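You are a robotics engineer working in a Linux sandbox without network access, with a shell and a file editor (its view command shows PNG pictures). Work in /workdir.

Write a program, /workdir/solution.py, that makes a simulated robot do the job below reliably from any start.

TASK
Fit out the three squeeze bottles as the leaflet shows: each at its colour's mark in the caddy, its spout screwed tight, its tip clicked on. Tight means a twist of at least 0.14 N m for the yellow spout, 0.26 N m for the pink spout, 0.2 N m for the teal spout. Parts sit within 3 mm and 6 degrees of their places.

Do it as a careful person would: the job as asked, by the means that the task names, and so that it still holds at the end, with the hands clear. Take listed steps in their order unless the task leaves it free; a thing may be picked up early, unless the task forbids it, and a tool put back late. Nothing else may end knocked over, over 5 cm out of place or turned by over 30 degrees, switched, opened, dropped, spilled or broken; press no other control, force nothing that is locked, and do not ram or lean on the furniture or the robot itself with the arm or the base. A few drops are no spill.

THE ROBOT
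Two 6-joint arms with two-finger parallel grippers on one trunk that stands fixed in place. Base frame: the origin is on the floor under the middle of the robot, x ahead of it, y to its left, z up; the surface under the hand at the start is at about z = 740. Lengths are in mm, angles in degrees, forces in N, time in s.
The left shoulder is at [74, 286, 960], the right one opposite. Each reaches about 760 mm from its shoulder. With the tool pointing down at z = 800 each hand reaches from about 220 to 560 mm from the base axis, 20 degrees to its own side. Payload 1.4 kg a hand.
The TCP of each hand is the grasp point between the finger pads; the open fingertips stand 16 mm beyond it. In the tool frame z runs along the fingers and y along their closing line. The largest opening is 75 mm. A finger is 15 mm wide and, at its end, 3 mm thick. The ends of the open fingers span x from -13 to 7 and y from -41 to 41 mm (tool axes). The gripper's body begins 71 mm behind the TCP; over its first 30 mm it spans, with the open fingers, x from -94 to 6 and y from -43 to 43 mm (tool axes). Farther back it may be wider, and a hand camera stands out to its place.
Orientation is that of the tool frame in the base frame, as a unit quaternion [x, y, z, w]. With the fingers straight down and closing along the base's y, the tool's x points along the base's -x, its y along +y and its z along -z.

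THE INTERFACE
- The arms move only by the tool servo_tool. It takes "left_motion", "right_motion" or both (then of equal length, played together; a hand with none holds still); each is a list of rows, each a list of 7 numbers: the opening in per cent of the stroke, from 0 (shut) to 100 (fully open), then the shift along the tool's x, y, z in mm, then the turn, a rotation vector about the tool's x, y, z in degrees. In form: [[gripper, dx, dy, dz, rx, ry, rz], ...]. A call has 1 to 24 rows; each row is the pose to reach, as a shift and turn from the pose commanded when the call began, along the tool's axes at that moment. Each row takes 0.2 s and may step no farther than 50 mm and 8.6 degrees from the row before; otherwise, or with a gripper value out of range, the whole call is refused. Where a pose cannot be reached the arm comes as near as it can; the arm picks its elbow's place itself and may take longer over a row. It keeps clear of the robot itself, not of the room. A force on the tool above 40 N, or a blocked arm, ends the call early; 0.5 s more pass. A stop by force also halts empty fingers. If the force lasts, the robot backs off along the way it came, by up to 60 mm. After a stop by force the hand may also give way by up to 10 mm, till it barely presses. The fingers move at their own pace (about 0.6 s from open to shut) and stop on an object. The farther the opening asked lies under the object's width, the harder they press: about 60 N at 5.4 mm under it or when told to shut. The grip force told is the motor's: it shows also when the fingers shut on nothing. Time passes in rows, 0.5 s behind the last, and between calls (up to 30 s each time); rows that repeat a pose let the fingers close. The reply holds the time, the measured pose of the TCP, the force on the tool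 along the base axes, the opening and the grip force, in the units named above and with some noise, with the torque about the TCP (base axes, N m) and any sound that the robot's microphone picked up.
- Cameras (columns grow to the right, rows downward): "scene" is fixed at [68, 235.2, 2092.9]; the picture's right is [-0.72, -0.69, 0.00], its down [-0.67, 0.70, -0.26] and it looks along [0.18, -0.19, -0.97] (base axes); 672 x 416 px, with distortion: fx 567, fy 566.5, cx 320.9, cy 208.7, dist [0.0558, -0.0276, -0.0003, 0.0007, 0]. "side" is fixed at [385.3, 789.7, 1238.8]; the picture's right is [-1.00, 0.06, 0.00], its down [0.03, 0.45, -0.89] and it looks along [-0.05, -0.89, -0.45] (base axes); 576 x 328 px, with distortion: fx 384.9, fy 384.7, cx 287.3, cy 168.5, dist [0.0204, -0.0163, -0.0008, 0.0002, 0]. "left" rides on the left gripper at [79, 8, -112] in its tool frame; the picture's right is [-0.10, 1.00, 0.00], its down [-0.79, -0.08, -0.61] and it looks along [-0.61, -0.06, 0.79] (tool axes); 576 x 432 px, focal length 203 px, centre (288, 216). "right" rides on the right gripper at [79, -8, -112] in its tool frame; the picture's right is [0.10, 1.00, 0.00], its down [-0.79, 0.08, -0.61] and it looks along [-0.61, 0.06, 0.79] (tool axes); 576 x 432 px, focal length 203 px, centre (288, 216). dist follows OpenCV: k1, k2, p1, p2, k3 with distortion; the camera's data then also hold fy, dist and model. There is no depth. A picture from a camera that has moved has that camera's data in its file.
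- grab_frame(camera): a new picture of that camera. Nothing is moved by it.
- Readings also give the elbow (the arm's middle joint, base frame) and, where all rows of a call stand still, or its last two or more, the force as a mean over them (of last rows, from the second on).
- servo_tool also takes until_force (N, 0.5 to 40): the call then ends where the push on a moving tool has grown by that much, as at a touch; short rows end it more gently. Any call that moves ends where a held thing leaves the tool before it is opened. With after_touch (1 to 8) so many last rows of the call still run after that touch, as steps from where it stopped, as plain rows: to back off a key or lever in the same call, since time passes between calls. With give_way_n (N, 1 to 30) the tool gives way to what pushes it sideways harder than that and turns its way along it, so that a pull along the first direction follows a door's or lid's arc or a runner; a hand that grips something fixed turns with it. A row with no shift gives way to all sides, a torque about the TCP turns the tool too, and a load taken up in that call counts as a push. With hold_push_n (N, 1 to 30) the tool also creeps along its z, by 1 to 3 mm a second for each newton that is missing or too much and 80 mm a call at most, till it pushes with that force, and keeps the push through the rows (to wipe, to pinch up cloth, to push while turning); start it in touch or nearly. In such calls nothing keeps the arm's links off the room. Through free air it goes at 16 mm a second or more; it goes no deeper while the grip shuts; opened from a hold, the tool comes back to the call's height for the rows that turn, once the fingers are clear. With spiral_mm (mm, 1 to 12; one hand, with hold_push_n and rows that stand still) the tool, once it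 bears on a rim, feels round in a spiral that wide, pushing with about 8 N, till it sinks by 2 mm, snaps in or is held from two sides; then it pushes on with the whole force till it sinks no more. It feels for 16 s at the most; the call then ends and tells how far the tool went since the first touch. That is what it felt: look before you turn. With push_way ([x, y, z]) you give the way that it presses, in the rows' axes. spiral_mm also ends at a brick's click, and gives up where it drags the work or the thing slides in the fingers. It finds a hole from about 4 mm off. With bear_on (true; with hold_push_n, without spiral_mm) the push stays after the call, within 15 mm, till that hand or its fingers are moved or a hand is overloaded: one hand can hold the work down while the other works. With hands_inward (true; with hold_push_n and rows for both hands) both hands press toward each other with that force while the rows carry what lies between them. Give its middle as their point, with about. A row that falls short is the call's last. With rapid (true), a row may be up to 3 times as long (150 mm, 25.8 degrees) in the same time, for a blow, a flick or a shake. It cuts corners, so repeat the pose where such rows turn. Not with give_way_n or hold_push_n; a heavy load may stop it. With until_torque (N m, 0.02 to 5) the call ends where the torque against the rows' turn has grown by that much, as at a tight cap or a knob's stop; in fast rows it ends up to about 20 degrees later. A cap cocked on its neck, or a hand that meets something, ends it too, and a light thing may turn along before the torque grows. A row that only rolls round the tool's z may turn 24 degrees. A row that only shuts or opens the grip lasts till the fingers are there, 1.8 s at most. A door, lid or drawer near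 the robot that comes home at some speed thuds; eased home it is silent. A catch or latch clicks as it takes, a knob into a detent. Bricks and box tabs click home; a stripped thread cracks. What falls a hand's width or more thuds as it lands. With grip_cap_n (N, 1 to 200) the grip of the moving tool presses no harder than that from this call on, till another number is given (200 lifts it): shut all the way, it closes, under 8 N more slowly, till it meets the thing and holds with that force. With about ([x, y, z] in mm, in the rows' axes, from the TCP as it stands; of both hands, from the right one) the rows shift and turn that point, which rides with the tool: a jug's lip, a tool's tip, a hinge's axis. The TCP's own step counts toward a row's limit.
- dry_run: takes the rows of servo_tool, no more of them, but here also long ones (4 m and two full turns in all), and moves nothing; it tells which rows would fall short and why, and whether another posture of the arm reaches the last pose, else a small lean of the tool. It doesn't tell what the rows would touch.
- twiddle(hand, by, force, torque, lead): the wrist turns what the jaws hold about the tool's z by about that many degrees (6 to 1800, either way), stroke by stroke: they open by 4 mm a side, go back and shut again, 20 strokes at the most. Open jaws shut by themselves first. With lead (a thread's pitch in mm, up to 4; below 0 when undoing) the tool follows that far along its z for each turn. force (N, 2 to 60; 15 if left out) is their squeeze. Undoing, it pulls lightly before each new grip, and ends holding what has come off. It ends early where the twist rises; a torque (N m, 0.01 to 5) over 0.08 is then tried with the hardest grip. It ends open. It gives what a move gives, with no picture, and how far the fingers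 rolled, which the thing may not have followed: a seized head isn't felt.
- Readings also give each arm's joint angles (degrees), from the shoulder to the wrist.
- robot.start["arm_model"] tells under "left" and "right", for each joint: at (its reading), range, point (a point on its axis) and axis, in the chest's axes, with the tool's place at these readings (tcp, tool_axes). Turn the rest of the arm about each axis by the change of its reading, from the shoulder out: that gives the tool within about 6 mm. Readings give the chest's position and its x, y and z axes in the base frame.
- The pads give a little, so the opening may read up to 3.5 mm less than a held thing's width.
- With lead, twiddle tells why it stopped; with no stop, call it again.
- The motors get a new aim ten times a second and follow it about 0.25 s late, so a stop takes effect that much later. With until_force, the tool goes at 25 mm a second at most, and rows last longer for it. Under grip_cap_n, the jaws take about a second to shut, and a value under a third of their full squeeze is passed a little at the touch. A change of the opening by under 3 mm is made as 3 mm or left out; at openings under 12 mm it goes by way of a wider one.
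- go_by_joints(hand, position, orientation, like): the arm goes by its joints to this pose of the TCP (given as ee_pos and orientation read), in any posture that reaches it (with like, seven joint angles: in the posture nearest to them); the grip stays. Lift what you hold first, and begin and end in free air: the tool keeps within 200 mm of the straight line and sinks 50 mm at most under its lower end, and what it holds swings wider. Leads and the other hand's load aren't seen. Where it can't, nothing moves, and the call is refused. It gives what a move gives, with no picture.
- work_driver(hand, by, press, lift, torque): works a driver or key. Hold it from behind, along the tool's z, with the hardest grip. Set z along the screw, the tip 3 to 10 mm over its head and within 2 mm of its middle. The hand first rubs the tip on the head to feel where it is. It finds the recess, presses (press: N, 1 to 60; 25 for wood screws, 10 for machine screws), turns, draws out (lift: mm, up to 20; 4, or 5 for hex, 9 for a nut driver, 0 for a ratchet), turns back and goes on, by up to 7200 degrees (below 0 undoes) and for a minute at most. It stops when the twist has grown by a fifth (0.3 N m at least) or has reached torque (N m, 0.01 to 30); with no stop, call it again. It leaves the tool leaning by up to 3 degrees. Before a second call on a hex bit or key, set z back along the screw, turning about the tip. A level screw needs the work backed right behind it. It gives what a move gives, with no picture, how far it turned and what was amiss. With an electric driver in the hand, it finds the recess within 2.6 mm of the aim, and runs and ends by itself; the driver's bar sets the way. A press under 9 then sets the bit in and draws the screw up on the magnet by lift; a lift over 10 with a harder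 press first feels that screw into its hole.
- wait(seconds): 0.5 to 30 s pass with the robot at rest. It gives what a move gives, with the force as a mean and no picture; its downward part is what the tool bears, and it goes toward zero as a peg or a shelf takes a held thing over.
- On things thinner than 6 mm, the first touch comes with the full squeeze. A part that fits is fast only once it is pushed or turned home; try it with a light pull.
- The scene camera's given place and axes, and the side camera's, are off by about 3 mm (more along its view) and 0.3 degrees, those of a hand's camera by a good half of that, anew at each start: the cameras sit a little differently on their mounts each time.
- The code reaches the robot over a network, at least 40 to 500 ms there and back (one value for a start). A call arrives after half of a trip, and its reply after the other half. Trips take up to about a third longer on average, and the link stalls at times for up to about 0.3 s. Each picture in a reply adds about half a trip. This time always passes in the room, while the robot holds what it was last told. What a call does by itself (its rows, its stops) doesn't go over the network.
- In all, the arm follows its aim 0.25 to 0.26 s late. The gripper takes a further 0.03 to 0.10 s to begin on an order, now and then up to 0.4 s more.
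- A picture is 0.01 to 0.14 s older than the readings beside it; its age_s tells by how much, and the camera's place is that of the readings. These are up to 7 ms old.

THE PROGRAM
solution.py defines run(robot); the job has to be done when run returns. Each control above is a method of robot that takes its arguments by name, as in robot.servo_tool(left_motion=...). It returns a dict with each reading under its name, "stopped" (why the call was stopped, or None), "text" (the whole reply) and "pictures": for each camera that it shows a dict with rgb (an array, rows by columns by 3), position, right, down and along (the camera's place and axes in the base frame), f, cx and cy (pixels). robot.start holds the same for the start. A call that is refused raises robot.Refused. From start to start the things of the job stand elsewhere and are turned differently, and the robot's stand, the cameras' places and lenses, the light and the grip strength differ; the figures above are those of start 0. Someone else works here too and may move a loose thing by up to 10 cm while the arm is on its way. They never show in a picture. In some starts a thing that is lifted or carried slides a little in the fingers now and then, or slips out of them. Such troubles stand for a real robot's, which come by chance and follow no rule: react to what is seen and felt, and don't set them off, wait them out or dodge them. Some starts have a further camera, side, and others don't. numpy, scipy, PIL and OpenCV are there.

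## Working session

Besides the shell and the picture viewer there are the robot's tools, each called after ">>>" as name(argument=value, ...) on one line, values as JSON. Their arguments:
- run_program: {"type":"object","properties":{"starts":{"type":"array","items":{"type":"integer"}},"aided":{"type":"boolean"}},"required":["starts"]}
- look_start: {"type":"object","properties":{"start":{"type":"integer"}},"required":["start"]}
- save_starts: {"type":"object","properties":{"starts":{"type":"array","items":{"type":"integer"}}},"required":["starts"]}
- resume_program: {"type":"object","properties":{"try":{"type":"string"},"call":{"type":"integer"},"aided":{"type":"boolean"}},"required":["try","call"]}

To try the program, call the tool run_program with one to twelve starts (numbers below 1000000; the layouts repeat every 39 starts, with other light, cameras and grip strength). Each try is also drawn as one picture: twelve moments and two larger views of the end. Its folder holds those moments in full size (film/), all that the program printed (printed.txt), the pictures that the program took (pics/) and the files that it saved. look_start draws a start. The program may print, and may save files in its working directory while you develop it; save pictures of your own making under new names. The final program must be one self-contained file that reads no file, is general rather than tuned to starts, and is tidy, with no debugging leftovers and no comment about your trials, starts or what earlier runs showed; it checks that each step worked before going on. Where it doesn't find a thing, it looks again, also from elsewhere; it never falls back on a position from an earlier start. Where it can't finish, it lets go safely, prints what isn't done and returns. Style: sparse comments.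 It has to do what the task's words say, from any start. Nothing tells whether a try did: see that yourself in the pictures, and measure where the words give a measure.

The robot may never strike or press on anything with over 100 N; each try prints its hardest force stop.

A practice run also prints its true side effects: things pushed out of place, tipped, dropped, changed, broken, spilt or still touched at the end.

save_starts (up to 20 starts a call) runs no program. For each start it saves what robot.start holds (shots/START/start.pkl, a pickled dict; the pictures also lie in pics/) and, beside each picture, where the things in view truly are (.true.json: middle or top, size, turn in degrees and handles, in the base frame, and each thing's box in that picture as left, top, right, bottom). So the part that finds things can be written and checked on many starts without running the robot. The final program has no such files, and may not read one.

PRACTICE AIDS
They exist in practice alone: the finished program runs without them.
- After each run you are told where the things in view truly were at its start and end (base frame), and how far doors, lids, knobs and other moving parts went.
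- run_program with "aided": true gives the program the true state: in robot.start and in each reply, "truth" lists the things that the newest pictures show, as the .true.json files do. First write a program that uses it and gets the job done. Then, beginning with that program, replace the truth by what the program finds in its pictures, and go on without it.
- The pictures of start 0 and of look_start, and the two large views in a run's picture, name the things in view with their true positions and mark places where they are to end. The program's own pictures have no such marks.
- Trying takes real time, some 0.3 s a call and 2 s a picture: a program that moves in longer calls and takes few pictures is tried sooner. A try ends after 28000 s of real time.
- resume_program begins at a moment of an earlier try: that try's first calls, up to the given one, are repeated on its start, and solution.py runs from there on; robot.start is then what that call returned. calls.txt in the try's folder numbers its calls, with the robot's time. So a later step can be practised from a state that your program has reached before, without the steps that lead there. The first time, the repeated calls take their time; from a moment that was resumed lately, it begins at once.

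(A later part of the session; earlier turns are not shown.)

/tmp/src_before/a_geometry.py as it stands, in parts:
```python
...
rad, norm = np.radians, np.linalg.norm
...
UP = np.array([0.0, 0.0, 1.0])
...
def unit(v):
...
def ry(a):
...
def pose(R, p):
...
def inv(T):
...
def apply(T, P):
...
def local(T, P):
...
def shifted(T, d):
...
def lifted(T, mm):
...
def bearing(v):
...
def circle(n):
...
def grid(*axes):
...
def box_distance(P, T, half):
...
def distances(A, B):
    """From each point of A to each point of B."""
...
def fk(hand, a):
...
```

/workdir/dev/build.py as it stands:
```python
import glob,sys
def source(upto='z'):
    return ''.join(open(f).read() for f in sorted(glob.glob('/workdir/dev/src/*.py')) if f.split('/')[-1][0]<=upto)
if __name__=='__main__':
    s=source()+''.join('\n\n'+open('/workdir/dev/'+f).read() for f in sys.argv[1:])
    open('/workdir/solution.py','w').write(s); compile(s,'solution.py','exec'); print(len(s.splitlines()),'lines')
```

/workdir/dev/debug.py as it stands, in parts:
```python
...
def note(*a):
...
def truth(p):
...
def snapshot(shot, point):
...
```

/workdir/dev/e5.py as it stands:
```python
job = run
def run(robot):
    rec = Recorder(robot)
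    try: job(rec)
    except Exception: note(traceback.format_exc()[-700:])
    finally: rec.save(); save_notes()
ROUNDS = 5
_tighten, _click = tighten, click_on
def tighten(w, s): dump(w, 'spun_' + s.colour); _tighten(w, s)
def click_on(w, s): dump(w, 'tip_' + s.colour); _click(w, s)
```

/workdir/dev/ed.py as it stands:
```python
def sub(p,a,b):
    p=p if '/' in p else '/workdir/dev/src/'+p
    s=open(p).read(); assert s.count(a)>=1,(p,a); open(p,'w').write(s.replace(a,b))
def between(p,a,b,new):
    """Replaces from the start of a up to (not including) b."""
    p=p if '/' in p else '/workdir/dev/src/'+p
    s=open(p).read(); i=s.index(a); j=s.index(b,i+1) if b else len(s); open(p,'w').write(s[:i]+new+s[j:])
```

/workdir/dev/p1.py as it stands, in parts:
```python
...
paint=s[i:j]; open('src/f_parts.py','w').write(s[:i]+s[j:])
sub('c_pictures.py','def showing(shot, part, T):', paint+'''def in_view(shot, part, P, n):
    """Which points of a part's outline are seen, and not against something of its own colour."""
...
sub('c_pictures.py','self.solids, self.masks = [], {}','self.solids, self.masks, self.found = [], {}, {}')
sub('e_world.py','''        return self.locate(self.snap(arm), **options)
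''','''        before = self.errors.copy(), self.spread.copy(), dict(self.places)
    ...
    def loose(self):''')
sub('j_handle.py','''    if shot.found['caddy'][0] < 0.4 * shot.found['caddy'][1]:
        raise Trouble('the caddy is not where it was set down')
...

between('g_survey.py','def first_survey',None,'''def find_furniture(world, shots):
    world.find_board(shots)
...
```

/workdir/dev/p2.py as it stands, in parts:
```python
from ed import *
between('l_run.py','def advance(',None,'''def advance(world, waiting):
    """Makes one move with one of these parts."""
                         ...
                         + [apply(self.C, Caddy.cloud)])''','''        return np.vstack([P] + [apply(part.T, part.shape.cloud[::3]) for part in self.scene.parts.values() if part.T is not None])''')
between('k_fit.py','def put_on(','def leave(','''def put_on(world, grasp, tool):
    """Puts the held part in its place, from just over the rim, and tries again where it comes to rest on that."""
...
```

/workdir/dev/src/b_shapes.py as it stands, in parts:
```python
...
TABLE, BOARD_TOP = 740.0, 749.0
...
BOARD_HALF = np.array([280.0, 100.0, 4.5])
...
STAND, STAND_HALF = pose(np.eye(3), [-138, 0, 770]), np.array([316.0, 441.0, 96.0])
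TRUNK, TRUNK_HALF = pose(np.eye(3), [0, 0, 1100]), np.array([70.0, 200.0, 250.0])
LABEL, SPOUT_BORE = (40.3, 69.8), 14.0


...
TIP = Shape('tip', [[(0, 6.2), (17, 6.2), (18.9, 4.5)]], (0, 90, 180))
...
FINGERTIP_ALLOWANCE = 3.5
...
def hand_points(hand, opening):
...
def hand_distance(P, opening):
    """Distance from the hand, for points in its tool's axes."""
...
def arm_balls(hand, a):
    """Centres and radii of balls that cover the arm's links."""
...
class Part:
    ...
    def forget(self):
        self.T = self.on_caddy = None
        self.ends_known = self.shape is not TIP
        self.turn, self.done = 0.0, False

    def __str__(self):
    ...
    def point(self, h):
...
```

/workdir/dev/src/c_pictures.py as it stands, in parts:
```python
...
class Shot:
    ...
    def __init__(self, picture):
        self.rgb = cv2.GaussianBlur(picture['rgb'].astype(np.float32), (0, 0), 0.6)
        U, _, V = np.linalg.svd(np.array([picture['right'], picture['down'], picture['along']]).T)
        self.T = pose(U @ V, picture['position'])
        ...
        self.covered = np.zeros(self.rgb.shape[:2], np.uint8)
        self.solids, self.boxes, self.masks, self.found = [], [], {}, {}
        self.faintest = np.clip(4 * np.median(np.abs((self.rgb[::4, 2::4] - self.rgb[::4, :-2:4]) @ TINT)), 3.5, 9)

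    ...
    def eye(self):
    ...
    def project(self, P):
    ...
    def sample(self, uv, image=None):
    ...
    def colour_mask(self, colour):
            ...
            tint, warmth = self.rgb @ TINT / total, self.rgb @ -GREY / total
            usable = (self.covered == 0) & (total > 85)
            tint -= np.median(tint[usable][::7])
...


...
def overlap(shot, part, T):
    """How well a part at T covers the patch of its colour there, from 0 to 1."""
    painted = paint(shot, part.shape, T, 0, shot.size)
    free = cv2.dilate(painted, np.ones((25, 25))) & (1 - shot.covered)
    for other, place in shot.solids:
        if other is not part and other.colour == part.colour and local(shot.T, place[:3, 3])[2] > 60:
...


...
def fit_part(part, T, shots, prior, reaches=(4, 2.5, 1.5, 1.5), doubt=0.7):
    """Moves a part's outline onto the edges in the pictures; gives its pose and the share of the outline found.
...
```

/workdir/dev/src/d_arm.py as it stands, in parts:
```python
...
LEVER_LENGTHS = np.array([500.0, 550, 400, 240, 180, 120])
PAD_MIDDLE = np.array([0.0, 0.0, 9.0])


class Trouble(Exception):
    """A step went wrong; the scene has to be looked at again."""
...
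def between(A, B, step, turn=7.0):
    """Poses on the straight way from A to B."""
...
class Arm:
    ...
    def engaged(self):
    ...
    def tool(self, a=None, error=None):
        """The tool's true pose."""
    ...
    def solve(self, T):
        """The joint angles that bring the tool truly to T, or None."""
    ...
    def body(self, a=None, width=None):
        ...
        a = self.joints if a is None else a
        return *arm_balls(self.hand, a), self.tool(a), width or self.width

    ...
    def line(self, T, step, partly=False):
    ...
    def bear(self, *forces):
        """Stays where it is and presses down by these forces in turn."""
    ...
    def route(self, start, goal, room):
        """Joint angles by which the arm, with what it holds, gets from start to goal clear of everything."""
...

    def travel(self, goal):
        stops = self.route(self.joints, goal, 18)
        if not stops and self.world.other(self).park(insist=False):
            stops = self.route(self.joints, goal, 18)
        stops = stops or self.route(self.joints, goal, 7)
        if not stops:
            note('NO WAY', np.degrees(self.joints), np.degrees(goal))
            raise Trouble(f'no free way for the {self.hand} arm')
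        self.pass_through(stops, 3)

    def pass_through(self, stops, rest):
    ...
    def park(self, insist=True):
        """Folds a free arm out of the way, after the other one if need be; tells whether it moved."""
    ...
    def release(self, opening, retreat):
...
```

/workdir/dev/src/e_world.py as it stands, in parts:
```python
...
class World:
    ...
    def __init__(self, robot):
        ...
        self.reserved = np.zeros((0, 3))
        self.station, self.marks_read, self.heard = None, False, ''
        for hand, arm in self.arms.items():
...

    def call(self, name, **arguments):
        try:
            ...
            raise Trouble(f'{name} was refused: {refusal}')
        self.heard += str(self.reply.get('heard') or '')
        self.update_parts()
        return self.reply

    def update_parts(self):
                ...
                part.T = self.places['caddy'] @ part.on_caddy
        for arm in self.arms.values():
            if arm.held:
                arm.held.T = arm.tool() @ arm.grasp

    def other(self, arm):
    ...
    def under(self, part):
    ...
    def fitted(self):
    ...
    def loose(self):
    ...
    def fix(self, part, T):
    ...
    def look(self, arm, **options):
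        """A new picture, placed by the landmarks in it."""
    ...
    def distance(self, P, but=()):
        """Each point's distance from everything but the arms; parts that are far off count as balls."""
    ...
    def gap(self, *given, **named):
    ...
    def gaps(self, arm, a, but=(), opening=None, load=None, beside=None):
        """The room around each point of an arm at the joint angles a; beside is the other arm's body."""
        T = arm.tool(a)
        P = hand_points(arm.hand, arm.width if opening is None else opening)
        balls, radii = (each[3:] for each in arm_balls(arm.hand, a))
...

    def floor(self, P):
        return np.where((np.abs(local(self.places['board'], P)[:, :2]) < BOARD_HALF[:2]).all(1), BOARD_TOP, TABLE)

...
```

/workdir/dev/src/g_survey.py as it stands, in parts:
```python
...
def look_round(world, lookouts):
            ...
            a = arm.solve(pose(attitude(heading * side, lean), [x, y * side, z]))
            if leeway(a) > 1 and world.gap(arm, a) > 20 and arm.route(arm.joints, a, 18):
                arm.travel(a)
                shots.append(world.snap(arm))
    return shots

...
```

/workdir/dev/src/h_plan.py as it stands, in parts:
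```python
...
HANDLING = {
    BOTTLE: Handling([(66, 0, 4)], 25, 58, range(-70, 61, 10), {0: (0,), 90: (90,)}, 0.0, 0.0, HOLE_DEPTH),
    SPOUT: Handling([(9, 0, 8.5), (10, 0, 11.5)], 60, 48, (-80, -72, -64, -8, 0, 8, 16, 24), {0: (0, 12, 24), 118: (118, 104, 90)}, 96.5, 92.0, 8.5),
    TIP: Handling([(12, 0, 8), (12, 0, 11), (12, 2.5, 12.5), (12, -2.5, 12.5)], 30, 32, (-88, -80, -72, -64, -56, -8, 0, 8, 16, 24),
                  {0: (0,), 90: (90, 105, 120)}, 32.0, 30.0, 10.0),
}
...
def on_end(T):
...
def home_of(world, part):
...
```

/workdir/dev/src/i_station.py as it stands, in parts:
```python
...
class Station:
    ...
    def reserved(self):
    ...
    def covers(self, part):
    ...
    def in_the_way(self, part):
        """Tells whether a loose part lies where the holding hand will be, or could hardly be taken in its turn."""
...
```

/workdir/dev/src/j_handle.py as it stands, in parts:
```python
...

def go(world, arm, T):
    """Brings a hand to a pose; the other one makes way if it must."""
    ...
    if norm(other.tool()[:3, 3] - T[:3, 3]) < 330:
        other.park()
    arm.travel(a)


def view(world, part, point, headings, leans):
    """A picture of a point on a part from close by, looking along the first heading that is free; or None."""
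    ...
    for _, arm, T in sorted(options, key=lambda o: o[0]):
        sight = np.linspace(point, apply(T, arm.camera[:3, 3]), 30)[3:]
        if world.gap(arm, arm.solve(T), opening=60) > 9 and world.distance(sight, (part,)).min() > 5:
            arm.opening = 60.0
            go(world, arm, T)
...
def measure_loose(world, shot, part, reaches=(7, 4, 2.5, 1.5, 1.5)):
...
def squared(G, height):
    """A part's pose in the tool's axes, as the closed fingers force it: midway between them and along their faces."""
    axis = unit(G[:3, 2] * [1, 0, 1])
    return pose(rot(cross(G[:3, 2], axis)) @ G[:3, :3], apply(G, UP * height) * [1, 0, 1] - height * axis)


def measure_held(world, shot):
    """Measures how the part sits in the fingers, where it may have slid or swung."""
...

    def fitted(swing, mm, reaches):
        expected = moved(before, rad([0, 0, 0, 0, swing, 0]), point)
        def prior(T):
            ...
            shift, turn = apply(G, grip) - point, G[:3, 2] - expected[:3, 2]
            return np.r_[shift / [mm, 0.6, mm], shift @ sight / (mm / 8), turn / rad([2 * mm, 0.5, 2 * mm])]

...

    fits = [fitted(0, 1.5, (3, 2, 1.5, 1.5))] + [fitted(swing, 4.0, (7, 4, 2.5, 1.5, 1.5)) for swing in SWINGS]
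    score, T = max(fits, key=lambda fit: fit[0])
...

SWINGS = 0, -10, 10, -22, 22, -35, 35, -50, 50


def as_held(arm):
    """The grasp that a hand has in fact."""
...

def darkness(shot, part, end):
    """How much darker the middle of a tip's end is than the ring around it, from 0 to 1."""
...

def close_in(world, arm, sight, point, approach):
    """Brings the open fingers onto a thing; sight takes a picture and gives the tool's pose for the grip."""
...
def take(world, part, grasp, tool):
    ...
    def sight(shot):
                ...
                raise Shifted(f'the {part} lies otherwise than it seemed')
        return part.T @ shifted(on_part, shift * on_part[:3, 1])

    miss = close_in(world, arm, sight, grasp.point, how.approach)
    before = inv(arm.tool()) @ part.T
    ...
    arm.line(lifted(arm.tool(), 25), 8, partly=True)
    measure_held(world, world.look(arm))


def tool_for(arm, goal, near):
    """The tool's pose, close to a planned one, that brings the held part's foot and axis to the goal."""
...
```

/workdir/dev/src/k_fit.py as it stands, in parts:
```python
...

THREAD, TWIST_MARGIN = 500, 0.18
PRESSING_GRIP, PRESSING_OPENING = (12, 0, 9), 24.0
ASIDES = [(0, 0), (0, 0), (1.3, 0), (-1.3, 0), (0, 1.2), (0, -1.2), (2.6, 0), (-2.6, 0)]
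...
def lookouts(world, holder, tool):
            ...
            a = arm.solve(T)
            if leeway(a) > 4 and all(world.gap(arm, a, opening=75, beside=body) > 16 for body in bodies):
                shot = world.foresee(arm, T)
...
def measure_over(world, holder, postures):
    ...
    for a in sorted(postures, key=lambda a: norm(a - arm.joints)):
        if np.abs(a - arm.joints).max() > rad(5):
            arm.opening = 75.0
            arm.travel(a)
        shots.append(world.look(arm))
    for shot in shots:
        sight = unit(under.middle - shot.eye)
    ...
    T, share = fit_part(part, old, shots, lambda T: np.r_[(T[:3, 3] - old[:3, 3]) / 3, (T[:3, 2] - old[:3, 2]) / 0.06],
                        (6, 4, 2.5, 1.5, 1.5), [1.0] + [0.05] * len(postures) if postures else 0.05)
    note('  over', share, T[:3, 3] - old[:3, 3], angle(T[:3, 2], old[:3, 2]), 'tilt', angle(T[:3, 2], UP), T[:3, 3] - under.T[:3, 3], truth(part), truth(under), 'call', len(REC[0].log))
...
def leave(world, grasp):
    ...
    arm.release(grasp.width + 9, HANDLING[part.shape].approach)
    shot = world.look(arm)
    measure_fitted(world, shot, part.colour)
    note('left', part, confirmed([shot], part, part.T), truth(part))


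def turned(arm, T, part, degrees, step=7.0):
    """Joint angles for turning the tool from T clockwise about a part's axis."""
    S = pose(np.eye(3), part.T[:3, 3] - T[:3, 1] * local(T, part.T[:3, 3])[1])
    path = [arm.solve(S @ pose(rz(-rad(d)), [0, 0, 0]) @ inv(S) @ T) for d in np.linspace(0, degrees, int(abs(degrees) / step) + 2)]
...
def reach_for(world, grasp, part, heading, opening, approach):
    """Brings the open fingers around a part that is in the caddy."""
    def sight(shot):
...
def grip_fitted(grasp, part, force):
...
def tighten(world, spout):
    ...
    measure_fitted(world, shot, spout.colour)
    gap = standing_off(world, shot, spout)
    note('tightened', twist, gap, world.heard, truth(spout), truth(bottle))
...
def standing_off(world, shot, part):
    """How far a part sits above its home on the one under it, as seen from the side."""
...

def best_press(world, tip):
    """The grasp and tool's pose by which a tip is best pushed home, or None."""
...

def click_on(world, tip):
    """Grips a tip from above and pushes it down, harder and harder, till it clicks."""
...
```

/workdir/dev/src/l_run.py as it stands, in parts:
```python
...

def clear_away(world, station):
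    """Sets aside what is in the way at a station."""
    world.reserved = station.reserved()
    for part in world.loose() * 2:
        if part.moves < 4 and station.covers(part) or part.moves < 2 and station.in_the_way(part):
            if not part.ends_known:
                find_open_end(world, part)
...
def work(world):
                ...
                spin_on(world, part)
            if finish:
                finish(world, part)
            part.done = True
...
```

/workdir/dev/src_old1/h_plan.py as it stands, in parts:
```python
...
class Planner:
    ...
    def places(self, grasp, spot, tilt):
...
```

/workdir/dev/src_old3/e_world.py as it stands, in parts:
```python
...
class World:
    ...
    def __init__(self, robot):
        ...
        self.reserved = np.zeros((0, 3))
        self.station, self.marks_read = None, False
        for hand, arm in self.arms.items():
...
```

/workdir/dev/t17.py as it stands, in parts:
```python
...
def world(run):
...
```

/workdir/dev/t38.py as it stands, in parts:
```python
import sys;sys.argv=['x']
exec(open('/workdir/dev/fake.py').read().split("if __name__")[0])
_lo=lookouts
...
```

View /workdir/v1.png

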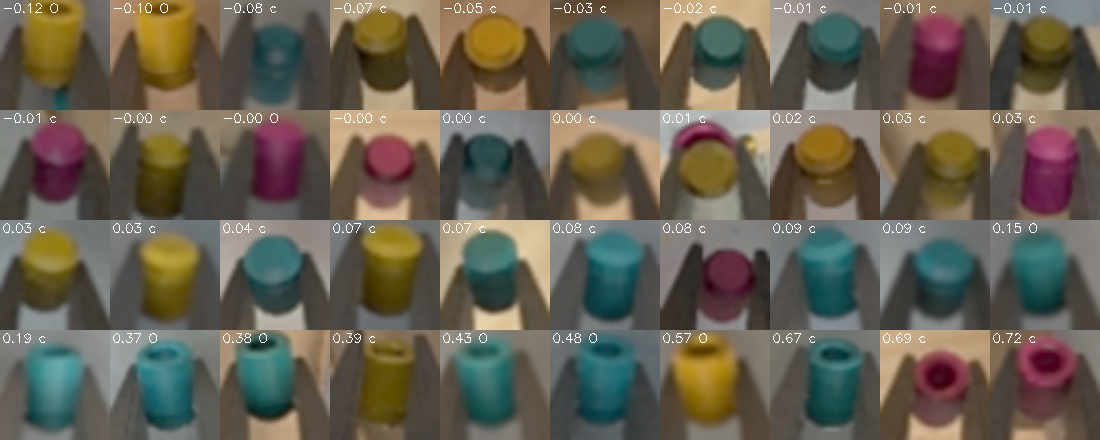

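```bash
cd /workdir/dev; rm -rf src_old4; cp -r src src_old4; cat > p3.py <<'E'
from ed import *
# dark pixels are unknown
sub('c_pictures.py',"self.solids, self.boxes, self.masks, self.found = [], [], {}, {}","self.solids, self.boxes, self.masks, self.found = [], [], {}, {}\n        self.lit = (self.rgb.sum(2) > 55).astype(np.uint8)")
sub('c_pictures.py',"usable = (self.covered == 0) & (total > 85)","usable = self.lit > self.covered")
sub('c_pictures.py',"& (1 - shot.covered)\n","& (shot.lit > shot.covered)\n")
# parts
sub('b_shapes.py',"""        self.ends_known = self.shape is not TIP
        self.turn, self.done = 0.0, False
""","""        self.ends_known, self.evidence = self.shape is not TIP, 0.0
        self.turn, self.snapped, self.done = 0.0, False, False
""")
sub('b_shapes.py',"TRUNK, TRUNK_HALF = pose(np.eye(3), [0, 0, 1100]), np.array([70.0, 200.0, 250.0])\n",
"TRUNK, TRUNK_HALF = pose(np.eye(3), [0, 0, 1100]), np.array([70.0, 200.0, 250.0])\nSHOULDERS, SHOULDERS_HALF = pose(np.eye(3), [20, 0, 940]), np.array([100.0, 360.0, 90.0])\n")
sub('e_world.py',"        self.heard += str(self.reply.get('heard') or '')\n","""        for arm in self.arms.values():
            if arm.engaged and 'snap' in str(self.reply.get('heard')):
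                arm.engaged.snapped = True
""")
sub('e_world.py',"self.station, self.marks_read, self.heard = None, False, ''","self.station, self.marks_read = None, False")
between('e_world.py',"        T = arm.tool(a)\n        P = hand_points","    def floor(",'''        own = hand_points(arm.hand, arm.width if opening is None else opening)
        raised = np.outer(own[:, 2] > 8, UP * FINGERTIP_ALLOWANCE)
        if load is not None:
            own, raised = np.concatenate([own, load]), np.concatenate([raised, 0 * load])
        balls, radii = (each[3:] for each in arm_balls(arm.hand, a))
        hand = apply(arm.tool(a), own) + raised
        P = np.concatenate([hand, balls])
        d = np.minimum(self.distance(P, but), box_distance(P, TRUNK, TRUNK_HALF))
        d = np.minimum(d, box_distance(P, SHOULDERS, SHOULDERS_HALF))
        if beside is not None:
            # The robot itself keeps its links apart by its readings, whatever their errors.
            as_read = np.concatenate([apply(fk(arm.hand, a), own), balls])
            d = np.minimum(d, (distances(beside.centres, as_read) - beside.radii[:, None]).min(0) - 8)
            Q = np.concatenate([local(beside.tool, hand), local(beside.tool_read, balls)])
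            apart = norm(Q - [0, 0, -90], axis=1) - 135
            near = apart < 70
            if near.any():
                apart[near] = hand_distance(Q[near], beside.width) - 2
            apart[len(hand):] -= 6
            d = np.minimum(d, apart)
        d[len(hand):] -= radii
        return d

''')
sub('d_arm.py',"return *arm_balls(self.hand, a), self.tool(a), width or self.width","return Body(*arm_balls(self.hand, a), self.tool(a), fk(self.hand, a), width or self.width)")
sub('d_arm.py',"PAD_MIDDLE = np.array([0.0, 0.0, 9.0])\n","PAD_MIDDLE = np.array([0.0, 0.0, 9.0])\nBody = collections.namedtuple('Body', 'centres radii tool tool_read width')\n")
sub('d_arm.py',"""    def travel(self, goal):
""","""    def travel(self, goal):
        \"\"\"Goes to these joint angles if there is a free way; tells whether there was.\"\"\"
""")
sub('d_arm.py',"""        if not stops:
            note('NO WAY', np.degrees(self.joints), np.degrees(goal))
            raise Trouble(f'no free way for the {self.hand} arm')
        self.pass_through(stops, 3)
""","""        if not stops: note('NO WAY', np.degrees(self.joints), np.degrees(goal))
        if stops:
            self.pass_through(stops, 3)
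        return bool(stops)
""")
sub('g_survey.py',"""> 20 and arm.route(arm.joints, a, 18):
                arm.travel(a)
""","""> 20 and arm.travel(a):
""")
sub('j_handle.py',"""        other.park()
    arm.travel(a)
""","""        other.park()
    if not arm.travel(a):
        raise Trouble(f'no free way for the {arm.hand} arm')
""")
sub('k_fit.py',"""        if np.abs(a - arm.joints).max() > rad(5):
            arm.opening = 75.0
            arm.travel(a)
        shots.append(world.look(arm))
""","""        arm.opening = 75.0
        if np.abs(a - arm.joints).max() < rad(5) or arm.travel(a):
            shots.append(world.look(arm))
""")
sub('k_fit.py',"[1.0] + [0.05] * len(postures) if postures else 0.05)","[1.0] + [0.05] * len(shots[1:]) if shots[1:] else 0.05)")
sub('k_fit.py',"beside=body) > 16 for body","beside=body) > 18 for body")
# views of a tip's ends
sub('j_handle.py',"""        sight = np.linspace(point, apply(T, arm.camera[:3, 3]), 30)[3:]
        if world.gap(arm, arm.solve(T), opening=60) > 9 and world.distance(sight, (part,)).min() > 5:
""","""        sight = world.distance(np.linspace(point, apply(T, arm.camera[:3, 3]), 60), (part,))
        if world.gap(arm, arm.solve(T), opening=60) > 9 and sight.min() > 1.5 and sight[6:].min() > 5:
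""")
between('j_handle.py',"def darkness(","def close_in(",'''def hollowness(shot, tip, end):
    """How much darker the middle of a tip's end is than the ring around it, as the logarithm of their ratio."""
    shifts = np.linspace(-1.2, 1.2, 5)
    face = grid(shifts, shifts, [end])[:, None] + np.vstack([circle(8) * 1.2, circle(24) * 4.3])
    light = np.log(shot.sample(shot.project(apply(tip.T, face))).sum(2) + 40)
    return (np.percentile(light[:, 8:], 30, axis=1) - light[:, :8].mean(1)).max()


def judge_ends(shot, tip):
    """Weighs whether the end that faces the camera is the open one, and turns the tip's frame round if need be."""
    end, sign = (0, -1) if (shot.eye - tip.middle) @ tip.axis < 0 else (TIP.length, 1)
    if sign * unit(shot.eye - tip.point(end)) @ tip.axis > 0.3:
        hole = hollowness(shot, tip, end) - (0.3 if on_end(tip.T) else 0.25)
        tip.evidence -= sign * max(hole, hole / 2)
        note('end', tip, end, hole, tip.evidence, tip.tilt, snapshot(shot, tip.point(end)))
    if tip.evidence < 0:
        tip.T, tip.evidence = tip.T @ pose(ry(np.pi), UP * TIP.length), -tip.evidence


def find_open_end(world, tip):
    """Looks at a tip's ends from close by; the open one has a dark hole."""
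    for way in sorted((tip.axis, -tip.axis), key=lambda way: way[0] - 3 * way[2]):
        if way[2] > -0.5 and tip.evidence < 0.12:
            headings = range(0, 360, 30) if on_end(tip.T) else bearing(-way) + np.array([0, 20, -20, 35, -35])
            shot = view(world, tip, tip.middle + way * TIP.length / 2, headings, (-10, 0, -20) if way[2] > 0.5 else (22, 10, 34))
            if shot:
                measure_loose(world, shot, tip)
                judge_ends(shot, tip)
    tip.ends_known = True


''')
sub('j_handle.py',"""    measure_held(world, world.look(arm))


def tool_for""","""    shot = world.look(arm)
    measure_held(world, shot)
    if part.shape is TIP and abs(arm.grasp[0, 2]) > 0.7:
        judge_ends(shot, part)
        arm.grasp = inv(arm.tool()) @ part.T


def tool_for""")
# depth of the grip on a lying tip
sub('j_handle.py',"""        return part.T @ shifted(on_part, shift * on_part[:3, 1])

    miss""","""        T = part.T @ shifted(on_part, shift * on_part[:3, 1])
        if part.shape is not TIP or on_end(part.T):
            return T
        P = apply(T, hand_points(arm.hand, arm.opening))
        return lifted(T, -np.clip((P[:, 2] - world.floor(P)).min() + 0.3, 0, 3.5))

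    miss""")
# held parts
sub('j_handle.py',"turn / rad([2 * mm, 0.5, 2 * mm])]","turn / rad([play * mm, 0.5, play * mm])]")
sub('j_handle.py',"    def fitted(swing, mm, reaches):","    swings, play = ([0], 0.6) if part.shape is TIP else (SWINGS, 2.0)\n\n    def fitted(swing, mm, reaches):")
sub('j_handle.py',"[1, 0, 1])\n\n    swings, play","[1, 0, 1])\n    swings, play")
sub('j_handle.py',"for swing in SWINGS]","for swing in swings]")
sub('j_handle.py',"\n\nSWINGS = 0, -10, 10, -22, 22, -35, 35, -50, 50\n","")
sub('j_handle.py',"def go(world, arm, T):","SWINGS = 0, -10, 10, -22, 22, -35, 35, -50, 50\n\n\ndef go(world, arm, T):")
# tightening and clicking
sub('k_fit.py',"THREAD, TWIST_MARGIN = 500, 0.18","THREAD, TWIST_MARGIN = 500, 0.21")
between('k_fit.py',"    gap = standing_off(","def best_press(",'''    T, share = fit_part(spout, spout.T, [shot], lambda T: np.r_[(T[:3, 3] - spout.T[:3, 3]) / [0.5, 0.5, 6], T[:2, 2] / 0.02],
                        (8, 5, 3, 2, 1.5), 0.05)
    note('tightened', twist, share, T[2, 3] - spout.T[2, 3], truth(spout), truth(bottle))
    if twist < goal or share > 0.3 and T[2, 3] - spout.T[2, 3] > 3:
        spout.turn = 0.0
        raise Trouble(f'the {spout} does not come tight')


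''')
between('k_fit.py',"def click_on(",None,'''def holds_fast(world, arm, tip):
    """Lifts a gripped tip a little and looks whether the spout has come along."""
    spout, start = world.under(tip), arm.tool()
    arm.line(lifted(start, 13), 4, partly=True)
    shot, shift = world.look(arm), arm.tool()[:3, 3] - start[:3, 3]
    note('pulled', overlap(shot, spout, shifted(spout.T, shift)), overlap(shot, spout, spout.T), truth(spout), truth(tip))
    if overlap(shot, spout, shifted(spout.T, shift)) < overlap(shot, spout, spout.T):
        return False
    arm.line(start, 4, partly=True)
    return True


def click_on(world, tip):
    """Grips a tip from above and pushes harder and harder till it snaps in; one that will not is taken off again."""
    press = best_press(world, tip)
    if not press:
        raise Trouble(f'no hand can push the {tip} home')
    _, grasp, heading = press
    arm = grasp.arm
    reach_for(world, grasp, tip, heading, PRESSING_OPENING, HANDLING[TIP].approach)
    grip_fitted(grasp, tip, 60)
    note('PRESS', arm.hand, grasp.lean, heading, truth(tip), truth(world.under(tip)))
    for push in PUSHES:
        arm.bear(push - 3, push)
        if tip.snapped:
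            break
    arm.bear(push / 2, 0)
    note('pressed', push, tip.snapped, truth(tip), truth(world.under(tip)))
    hold = inv(arm.tool()) @ tip.T
    if not (tip.snapped or holds_fast(world, arm, tip)):
        tip.forget()
        arm.held, arm.grasp, arm.steadies, tip.T = tip, hold, None, arm.tool() @ hold
        raise Trouble(f'the {tip} does not click on')
    arm.release(PRESSING_OPENING, HANDLING[TIP].approach)
    world.fix(tip, home_of(world, tip))
''')
sub('k_fit.py',"PRESSING_GRIP, PRESSING_OPENING = (12, 0, 9), 24.0","PRESSING_GRIP, PRESSING_OPENING, PUSHES = (12, 0, 9), 24.0, (7, 13, 17, 21, 25, 29)")
sub('l_run.py',"            if finish:\n","            if finish and not part.snapped:\n")
# parts that teeter on the board's edge
sub('l_run.py','''def clear_away(world, station):
    """Sets aside what is in the way at a station."""
    world.reserved = station.reserved()
    for part in world.loose() * 2:
        if part.moves < 4 and station.covers(part) or part.moves < 2 and station.in_the_way(part):
''','''def teeters(world, part):
    """Tells whether a part lies on the board's very edge, where a jolt could send it rolling."""
    belly = part.point(part.shape.sections[0][-1, 0] / 2)
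    beyond = (np.abs(local(world.places['board'], belly)) - BOARD_HALF)[:2].max()
    return abs(part.tilt - 90) < 15 and abs(beyond) < 3 and belly[2] - part.shape.radius > BOARD_TOP - 3


def clear_away(world, station):
    """Sets aside what teeters, and then what is in the way at a station."""
    world.reserved = station.reserved()
    for part in sorted(world.loose(), key=lambda part: not teeters(world, part)) * 2:
        if part.moves < 4 and station.covers(part) or part.moves < 2 and (teeters(world, part) or station.in_the_way(part)):
''')
E
python p3.py && python build.py debug.py e5.py && cat fake.py | head -90; grep -n "world.heard\|standing_off\|\.body(\|beside" src/*.py | grep -v "beside=\|beside)" | cut -c1-140
```

```text
2740 lines
"""Offline check of planning: perfect arms, no pictures."""
import build,pickle,sys,time,json,glob,types;exec(build.source());exec(open('/workdir/dev/debug.py').read())
def scene(k,seed):
    rng=np.random.default_rng(seed*100+k)
    th={t['name']:t for f in glob.glob(f'/workdir/shots/{k}/pics/*.true.json') for t in json.load(open(f))['things']}
    R=types.SimpleNamespace(start=pickle.load(open(f'/workdir/shots/{k}/start.pkl','rb')))
    w=World(R);b,c=th['bottle board'],th['bottle caddy'];l=th.get('bottle leaflet')
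    w.places['board']=pose(rz(rad(b['yaw'])),[*b['centre'][:2],744.5])
    w.places['leaflet']=pose(rz(rad(l['yaw'])),[*l['centre'][:2],740])@pose(np.eye(3),[0,-63,0]) if l else pose(rz(rad(-90)),[b['centre'][0]+240,b['centre'][1],740])
    w.places['caddy']=pose(rot(np.array([0,rad(c['tilt']),0]))@rz(rad(c['yaw'])),c['centre'])
    for (col,sh),p in w.parts.items():
        t=th[str(p).replace('bottle','squeeze bottle')];best=None
        for i in range(40):
            ax=direction(t['tilt'],rng.uniform(0,360) if not(sh is BOTTLE and 20<t['tilt']<80) else 0);T=pose(frame(ax),t['centre']-ax*sh.length/2)
            if t['tilt'] in(0,90,88,92,118,180): T=laid(w,sh,np.array(t['centre'][:2]),direction(min(sh.rests,key=lambda r:abs(r-t['tilt'])),bearing(ax)))
            g=w.distance(apply(T,sh.cloud),(p,'leaflet')).min()
            if not best or g>best[0]: best=g,T
            if g>-.5: break
        p.T=best[1]
    for a in w.arms.values():
        a.a=a.joints;a.w=75.;a.error[:6]=rad(rng.normal(0,1.2,6));a.error[6:9]=rng.normal(0,4,3)
    return w,rng
def follow(s,path,rest=3,learn=True,press=0):
    w=s.world;o=w.other(s);w.rows+=len(path)+rest+3
    if not s.held: s.w=s.w if s.steadies else s.opening
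    for a in path:
        g=w.gap(s,a,(s.held,s.steadies,'floor',*(['caddy'] if s.opening==CADDY_OPENING else [])),s.w,beside=o.body())
        if g<-.5 and not s.steadies and not s.held: note('HIT',s.hand,g,sys._getframe(2).f_code.co_name);break
    s.a=path[-1];w.update_parts()
def grip(s,opening,**k):
    s.opening=opening;s.w=opening;w=s.world;w.rows+=8
    if not opening:
        P=apply(s.tool(),[PAD_MIDDLE]);p=min((p for p in w.parts.values()),key=lambda p:p.shape.distance(local(p.T,P))[0])
        s.w=2*p.shape.radius-1 if p.shape.distance(local(p.T,P))[0]<0 else 16
    return s.w
Arm.follow,Arm.grip=follow,grip
Arm.joints=property(lambda s:getattr(s,'a',None) if hasattr(s,'a') else ik(s.hand,s.read()));Arm.width=property(lambda s:getattr(s,'w',75.))
def look(w,arm,**k):
    w.pics+=1;T=arm.tool()@arm.camera;return types.SimpleNamespace(arm=arm,T=T,eye=T[:3,3],found={'caddy':(1,1)})
World.look=look
measure_loose=measure_held=measure_fitted=lambda *a,**k:None
showing=lambda *a:(1,1)
World.snap=lambda *a:None
def measure_over(w,holder,postures):
    arm=w.other(holder);arm.opening=75.;w.pics+=3
    if holder.held.shape is not BOTTLE and not postures: note('HIT no lookouts',holder.held)
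    if len(postures)==1 and postures[0] is not arm.joints: note('HIT one lookout',holder.held)
    for a in postures: arm.travel(a)
darkness=lambda shot,part,end:.6 if end==0 else 0
standing_off=lambda *a:0.
confirmed=lambda *a:1.
twist_felt=lambda w:1.
force=lambda a:np.zeros(3)
stage_mark=lambda *a:None
def job(w):
    w.marks_read=True;w.reply=dict(w.reply);work(w)
if __name__=='__main__':
    seed=int(sys.argv[1])
    for k in map(int,sys.argv[2:]):
        w,rng=scene(k,seed);w.rows=w.pics=0;NOTES.clear();t0=time.time();res='ok'
        try: job(w)
        except Trouble as e: res='FAIL '+str(e)
        mv=[n.split() for n in NOTES if n.startswith('MOVE')]
        print(k,res,'cpu %d rows %d pics %d'%(time.time()-t0,w.rows,w.pics),w.station and (w.station.C[:3,3].astype(int),round(bearing(w.station.C[:3,0])),round(w.station.cost,1)),
              ' '.join(m[1][0]+m[2][0]+(m[4][0].upper()+m[5] if m[3]=='last' else '') for m in mv),[n for n in NOTES if n.startswith('HIT')][:3],flush=True)
        open(f'/workdir/dev/out/f{seed}_{k}.txt','w').write('\n'.join(NOTES))
src/e_world.py:52:    beside = np.abs(x) - SHEET_HALF[0]
src/e_world.py:53:    return contrast((beside < 0) & (y > 0) & (y < 40), (beside < 30) & (y > -30) & (y < 30) & ((y < 0) | (beside > 8)))
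src/e_world.py:321:        """The room around each point of an arm at the joint angles a; beside is the other arm's body."""
src/e_world.py:331:        if beside is not None:
src/e_world.py:334:            d = np.minimum(d, (distances(beside.centres, as_read) - beside.radii[:, None]).min(0) - 8)
src/e_world.py:335:            Q = np.concatenate([local(beside.tool, hand), local(beside.tool_read, balls)])
src/e_world.py:339:                apart[near] = hand_distance(Q[near], beside.width) - 2
src/e_world.py:364:        beside = self.distance(P, but=(part, 'floor')).min()
src/e_world.py:365:        propped = np.ptp(self.floor(np.vstack([P + 3 * d for d in circle(4)]))) > 0 or beside < 4
src/i_station.py:52:                stroke = best_stroke(world, world.other(arm), world.parts[colour, SPOUT], arm.body(a, 2 * BOTTLE.radius)
src/k_fit.py:34:    bodies = [holder.body(), holder.body(holder.solve(tool))]
```

```bash
cd /workdir/dev; cat > p3.py <<'E'
from ed import *
sub('e_world.py',"            if arm.engaged and 'snap' in str(self.reply.get('heard')):","            if arm.engaged and arm.engaged.shape is TIP and 'snap' in str(self.reply.get('heard')):")
sub('/workdir/dev/fake.py',"darkness=lambda shot,part,end:.6 if end==0 else 0\nstanding_off=lambda *a:0.\n","judge_ends=lambda *a:None\nfit_part=lambda p,T,*a:(T,1.)\nholds_fast=lambda *a:True\n")
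E
python p3.py; cat > e8.py <<'E'
_click2 = click_on
def click_on(w, tip):
    global PUSHES
    w.presses = getattr(w, 'presses', 0) + 1
    kind = int(abs(w.places['board'][0, 3]) * 10) % 3
    keep = PUSHES
    if w.presses == 3 and kind == 0: PUSHES = (4,); note('TEST no push')
    try: _click2(w, tip)
    finally: PUSHES = keep
_release = Arm.release
def _releasing(arm, opening, retreat):
    w = arm.world
    if arm.steadies and arm.steadies.snapped and w.presses == 3 and int(abs(w.places['board'][0, 3]) * 10) % 3 == 1: note('TEST pull', holds_fast(w, arm, arm.steadies))
    _release(arm, opening, retreat)
Arm.release = _releasing
E
(OMP_NUM_THREADS=1 timeout 560 python fake.py 1 21 25 4 9 > out/a.txt 2>&1 & OMP_NUM_THREADS=1 timeout 560 python fake.py 1 31 37 13 20 > out/b.txt 2>&1; wait); cat out/a.txt out/b.txt | cut -c1-260
```

```text
21 ok cpu 40 rows 5294 pics 152 (array([400,  55, 767]), -165, np.float64(4.1)) pt tt pbL0 ybL-40 tbL-10 psR-64 ysR-64 ts tsR8 ptR-56 ytL24 ttL-56 ['HIT left -0.73 close_in']
25 ok cpu 40 rows 5594 pics 161 (array([379, -54, 767]), -30, np.float64(3.7)) ts pb pbL10 ybL0 tbL20 ps psR0 ys ysR0 tsR0 ptR-80 ytR0 tt ttR-56 []
4 ok cpu 37 rows 5855 pics 159 (array([380, -40, 767]), 158, np.float64(3.9)) ys pt pbL10 ybL20 tbL50 ps psR-64 ysR8 ts tsR0 ptR-56 ytL-56 ttR-56 []
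9 ok cpu 25 rows 5229 pics 159 (array([439,  40, 767]), -158, np.float64(4.3)) yt tt pbL10 ybL10 tbL-10 psR-64 ys ysL24 ts tsR8 ptL-64 ytR-56 ttL-56 []
31 ok cpu 49 rows 5340 pics 152 (array([380,  69, 767]), 30, np.float64(3.7)) yt ybL0 pbL-40 tbL0 ps psR8 ysR-64 tsR-64 pt ptL-56 ytR-56 ttL-72 []
37 ok cpu 37 rows 5261 pics 149 (array([399,  25, 767]), 22, np.float64(4.2)) yt tt pbL0 ybL-10 tbL10 psR-64 ysR-64 tsR-64 ptR-72 ytL-56 ttL-56 []
13 ok cpu 41 rows 5766 pics 162 (array([370, -25, 767]), -22, np.float64(3.9)) yt tt pbL0 ybL-70 tbL10 psR-64 ys ysL-64 ts tsR8 pt ptL-56 ytL-56 ttL-56 []
20 ok cpu 25 rows 5202 pics 153 (array([410, -24, 767]), -22, np.float64(4.4)) pt tt pbL10 ybL10 tbL20 psR-64 ys ysR0 tsR-64 ptR-56 ytL-56 ttL-56 []
```

```bash
cd /workdir/dev; sed -i 's/^ROUNDS = 5/ROUNDS = 6/' e5.py; python build.py debug.py e5.py e8.py; df -h /workdir | tail -1; du -sh /workdir/runs
```

```text
2757 lines
/dev/vda        252G  5.8G   76G   8% /
4.2G	/workdir/runs
```

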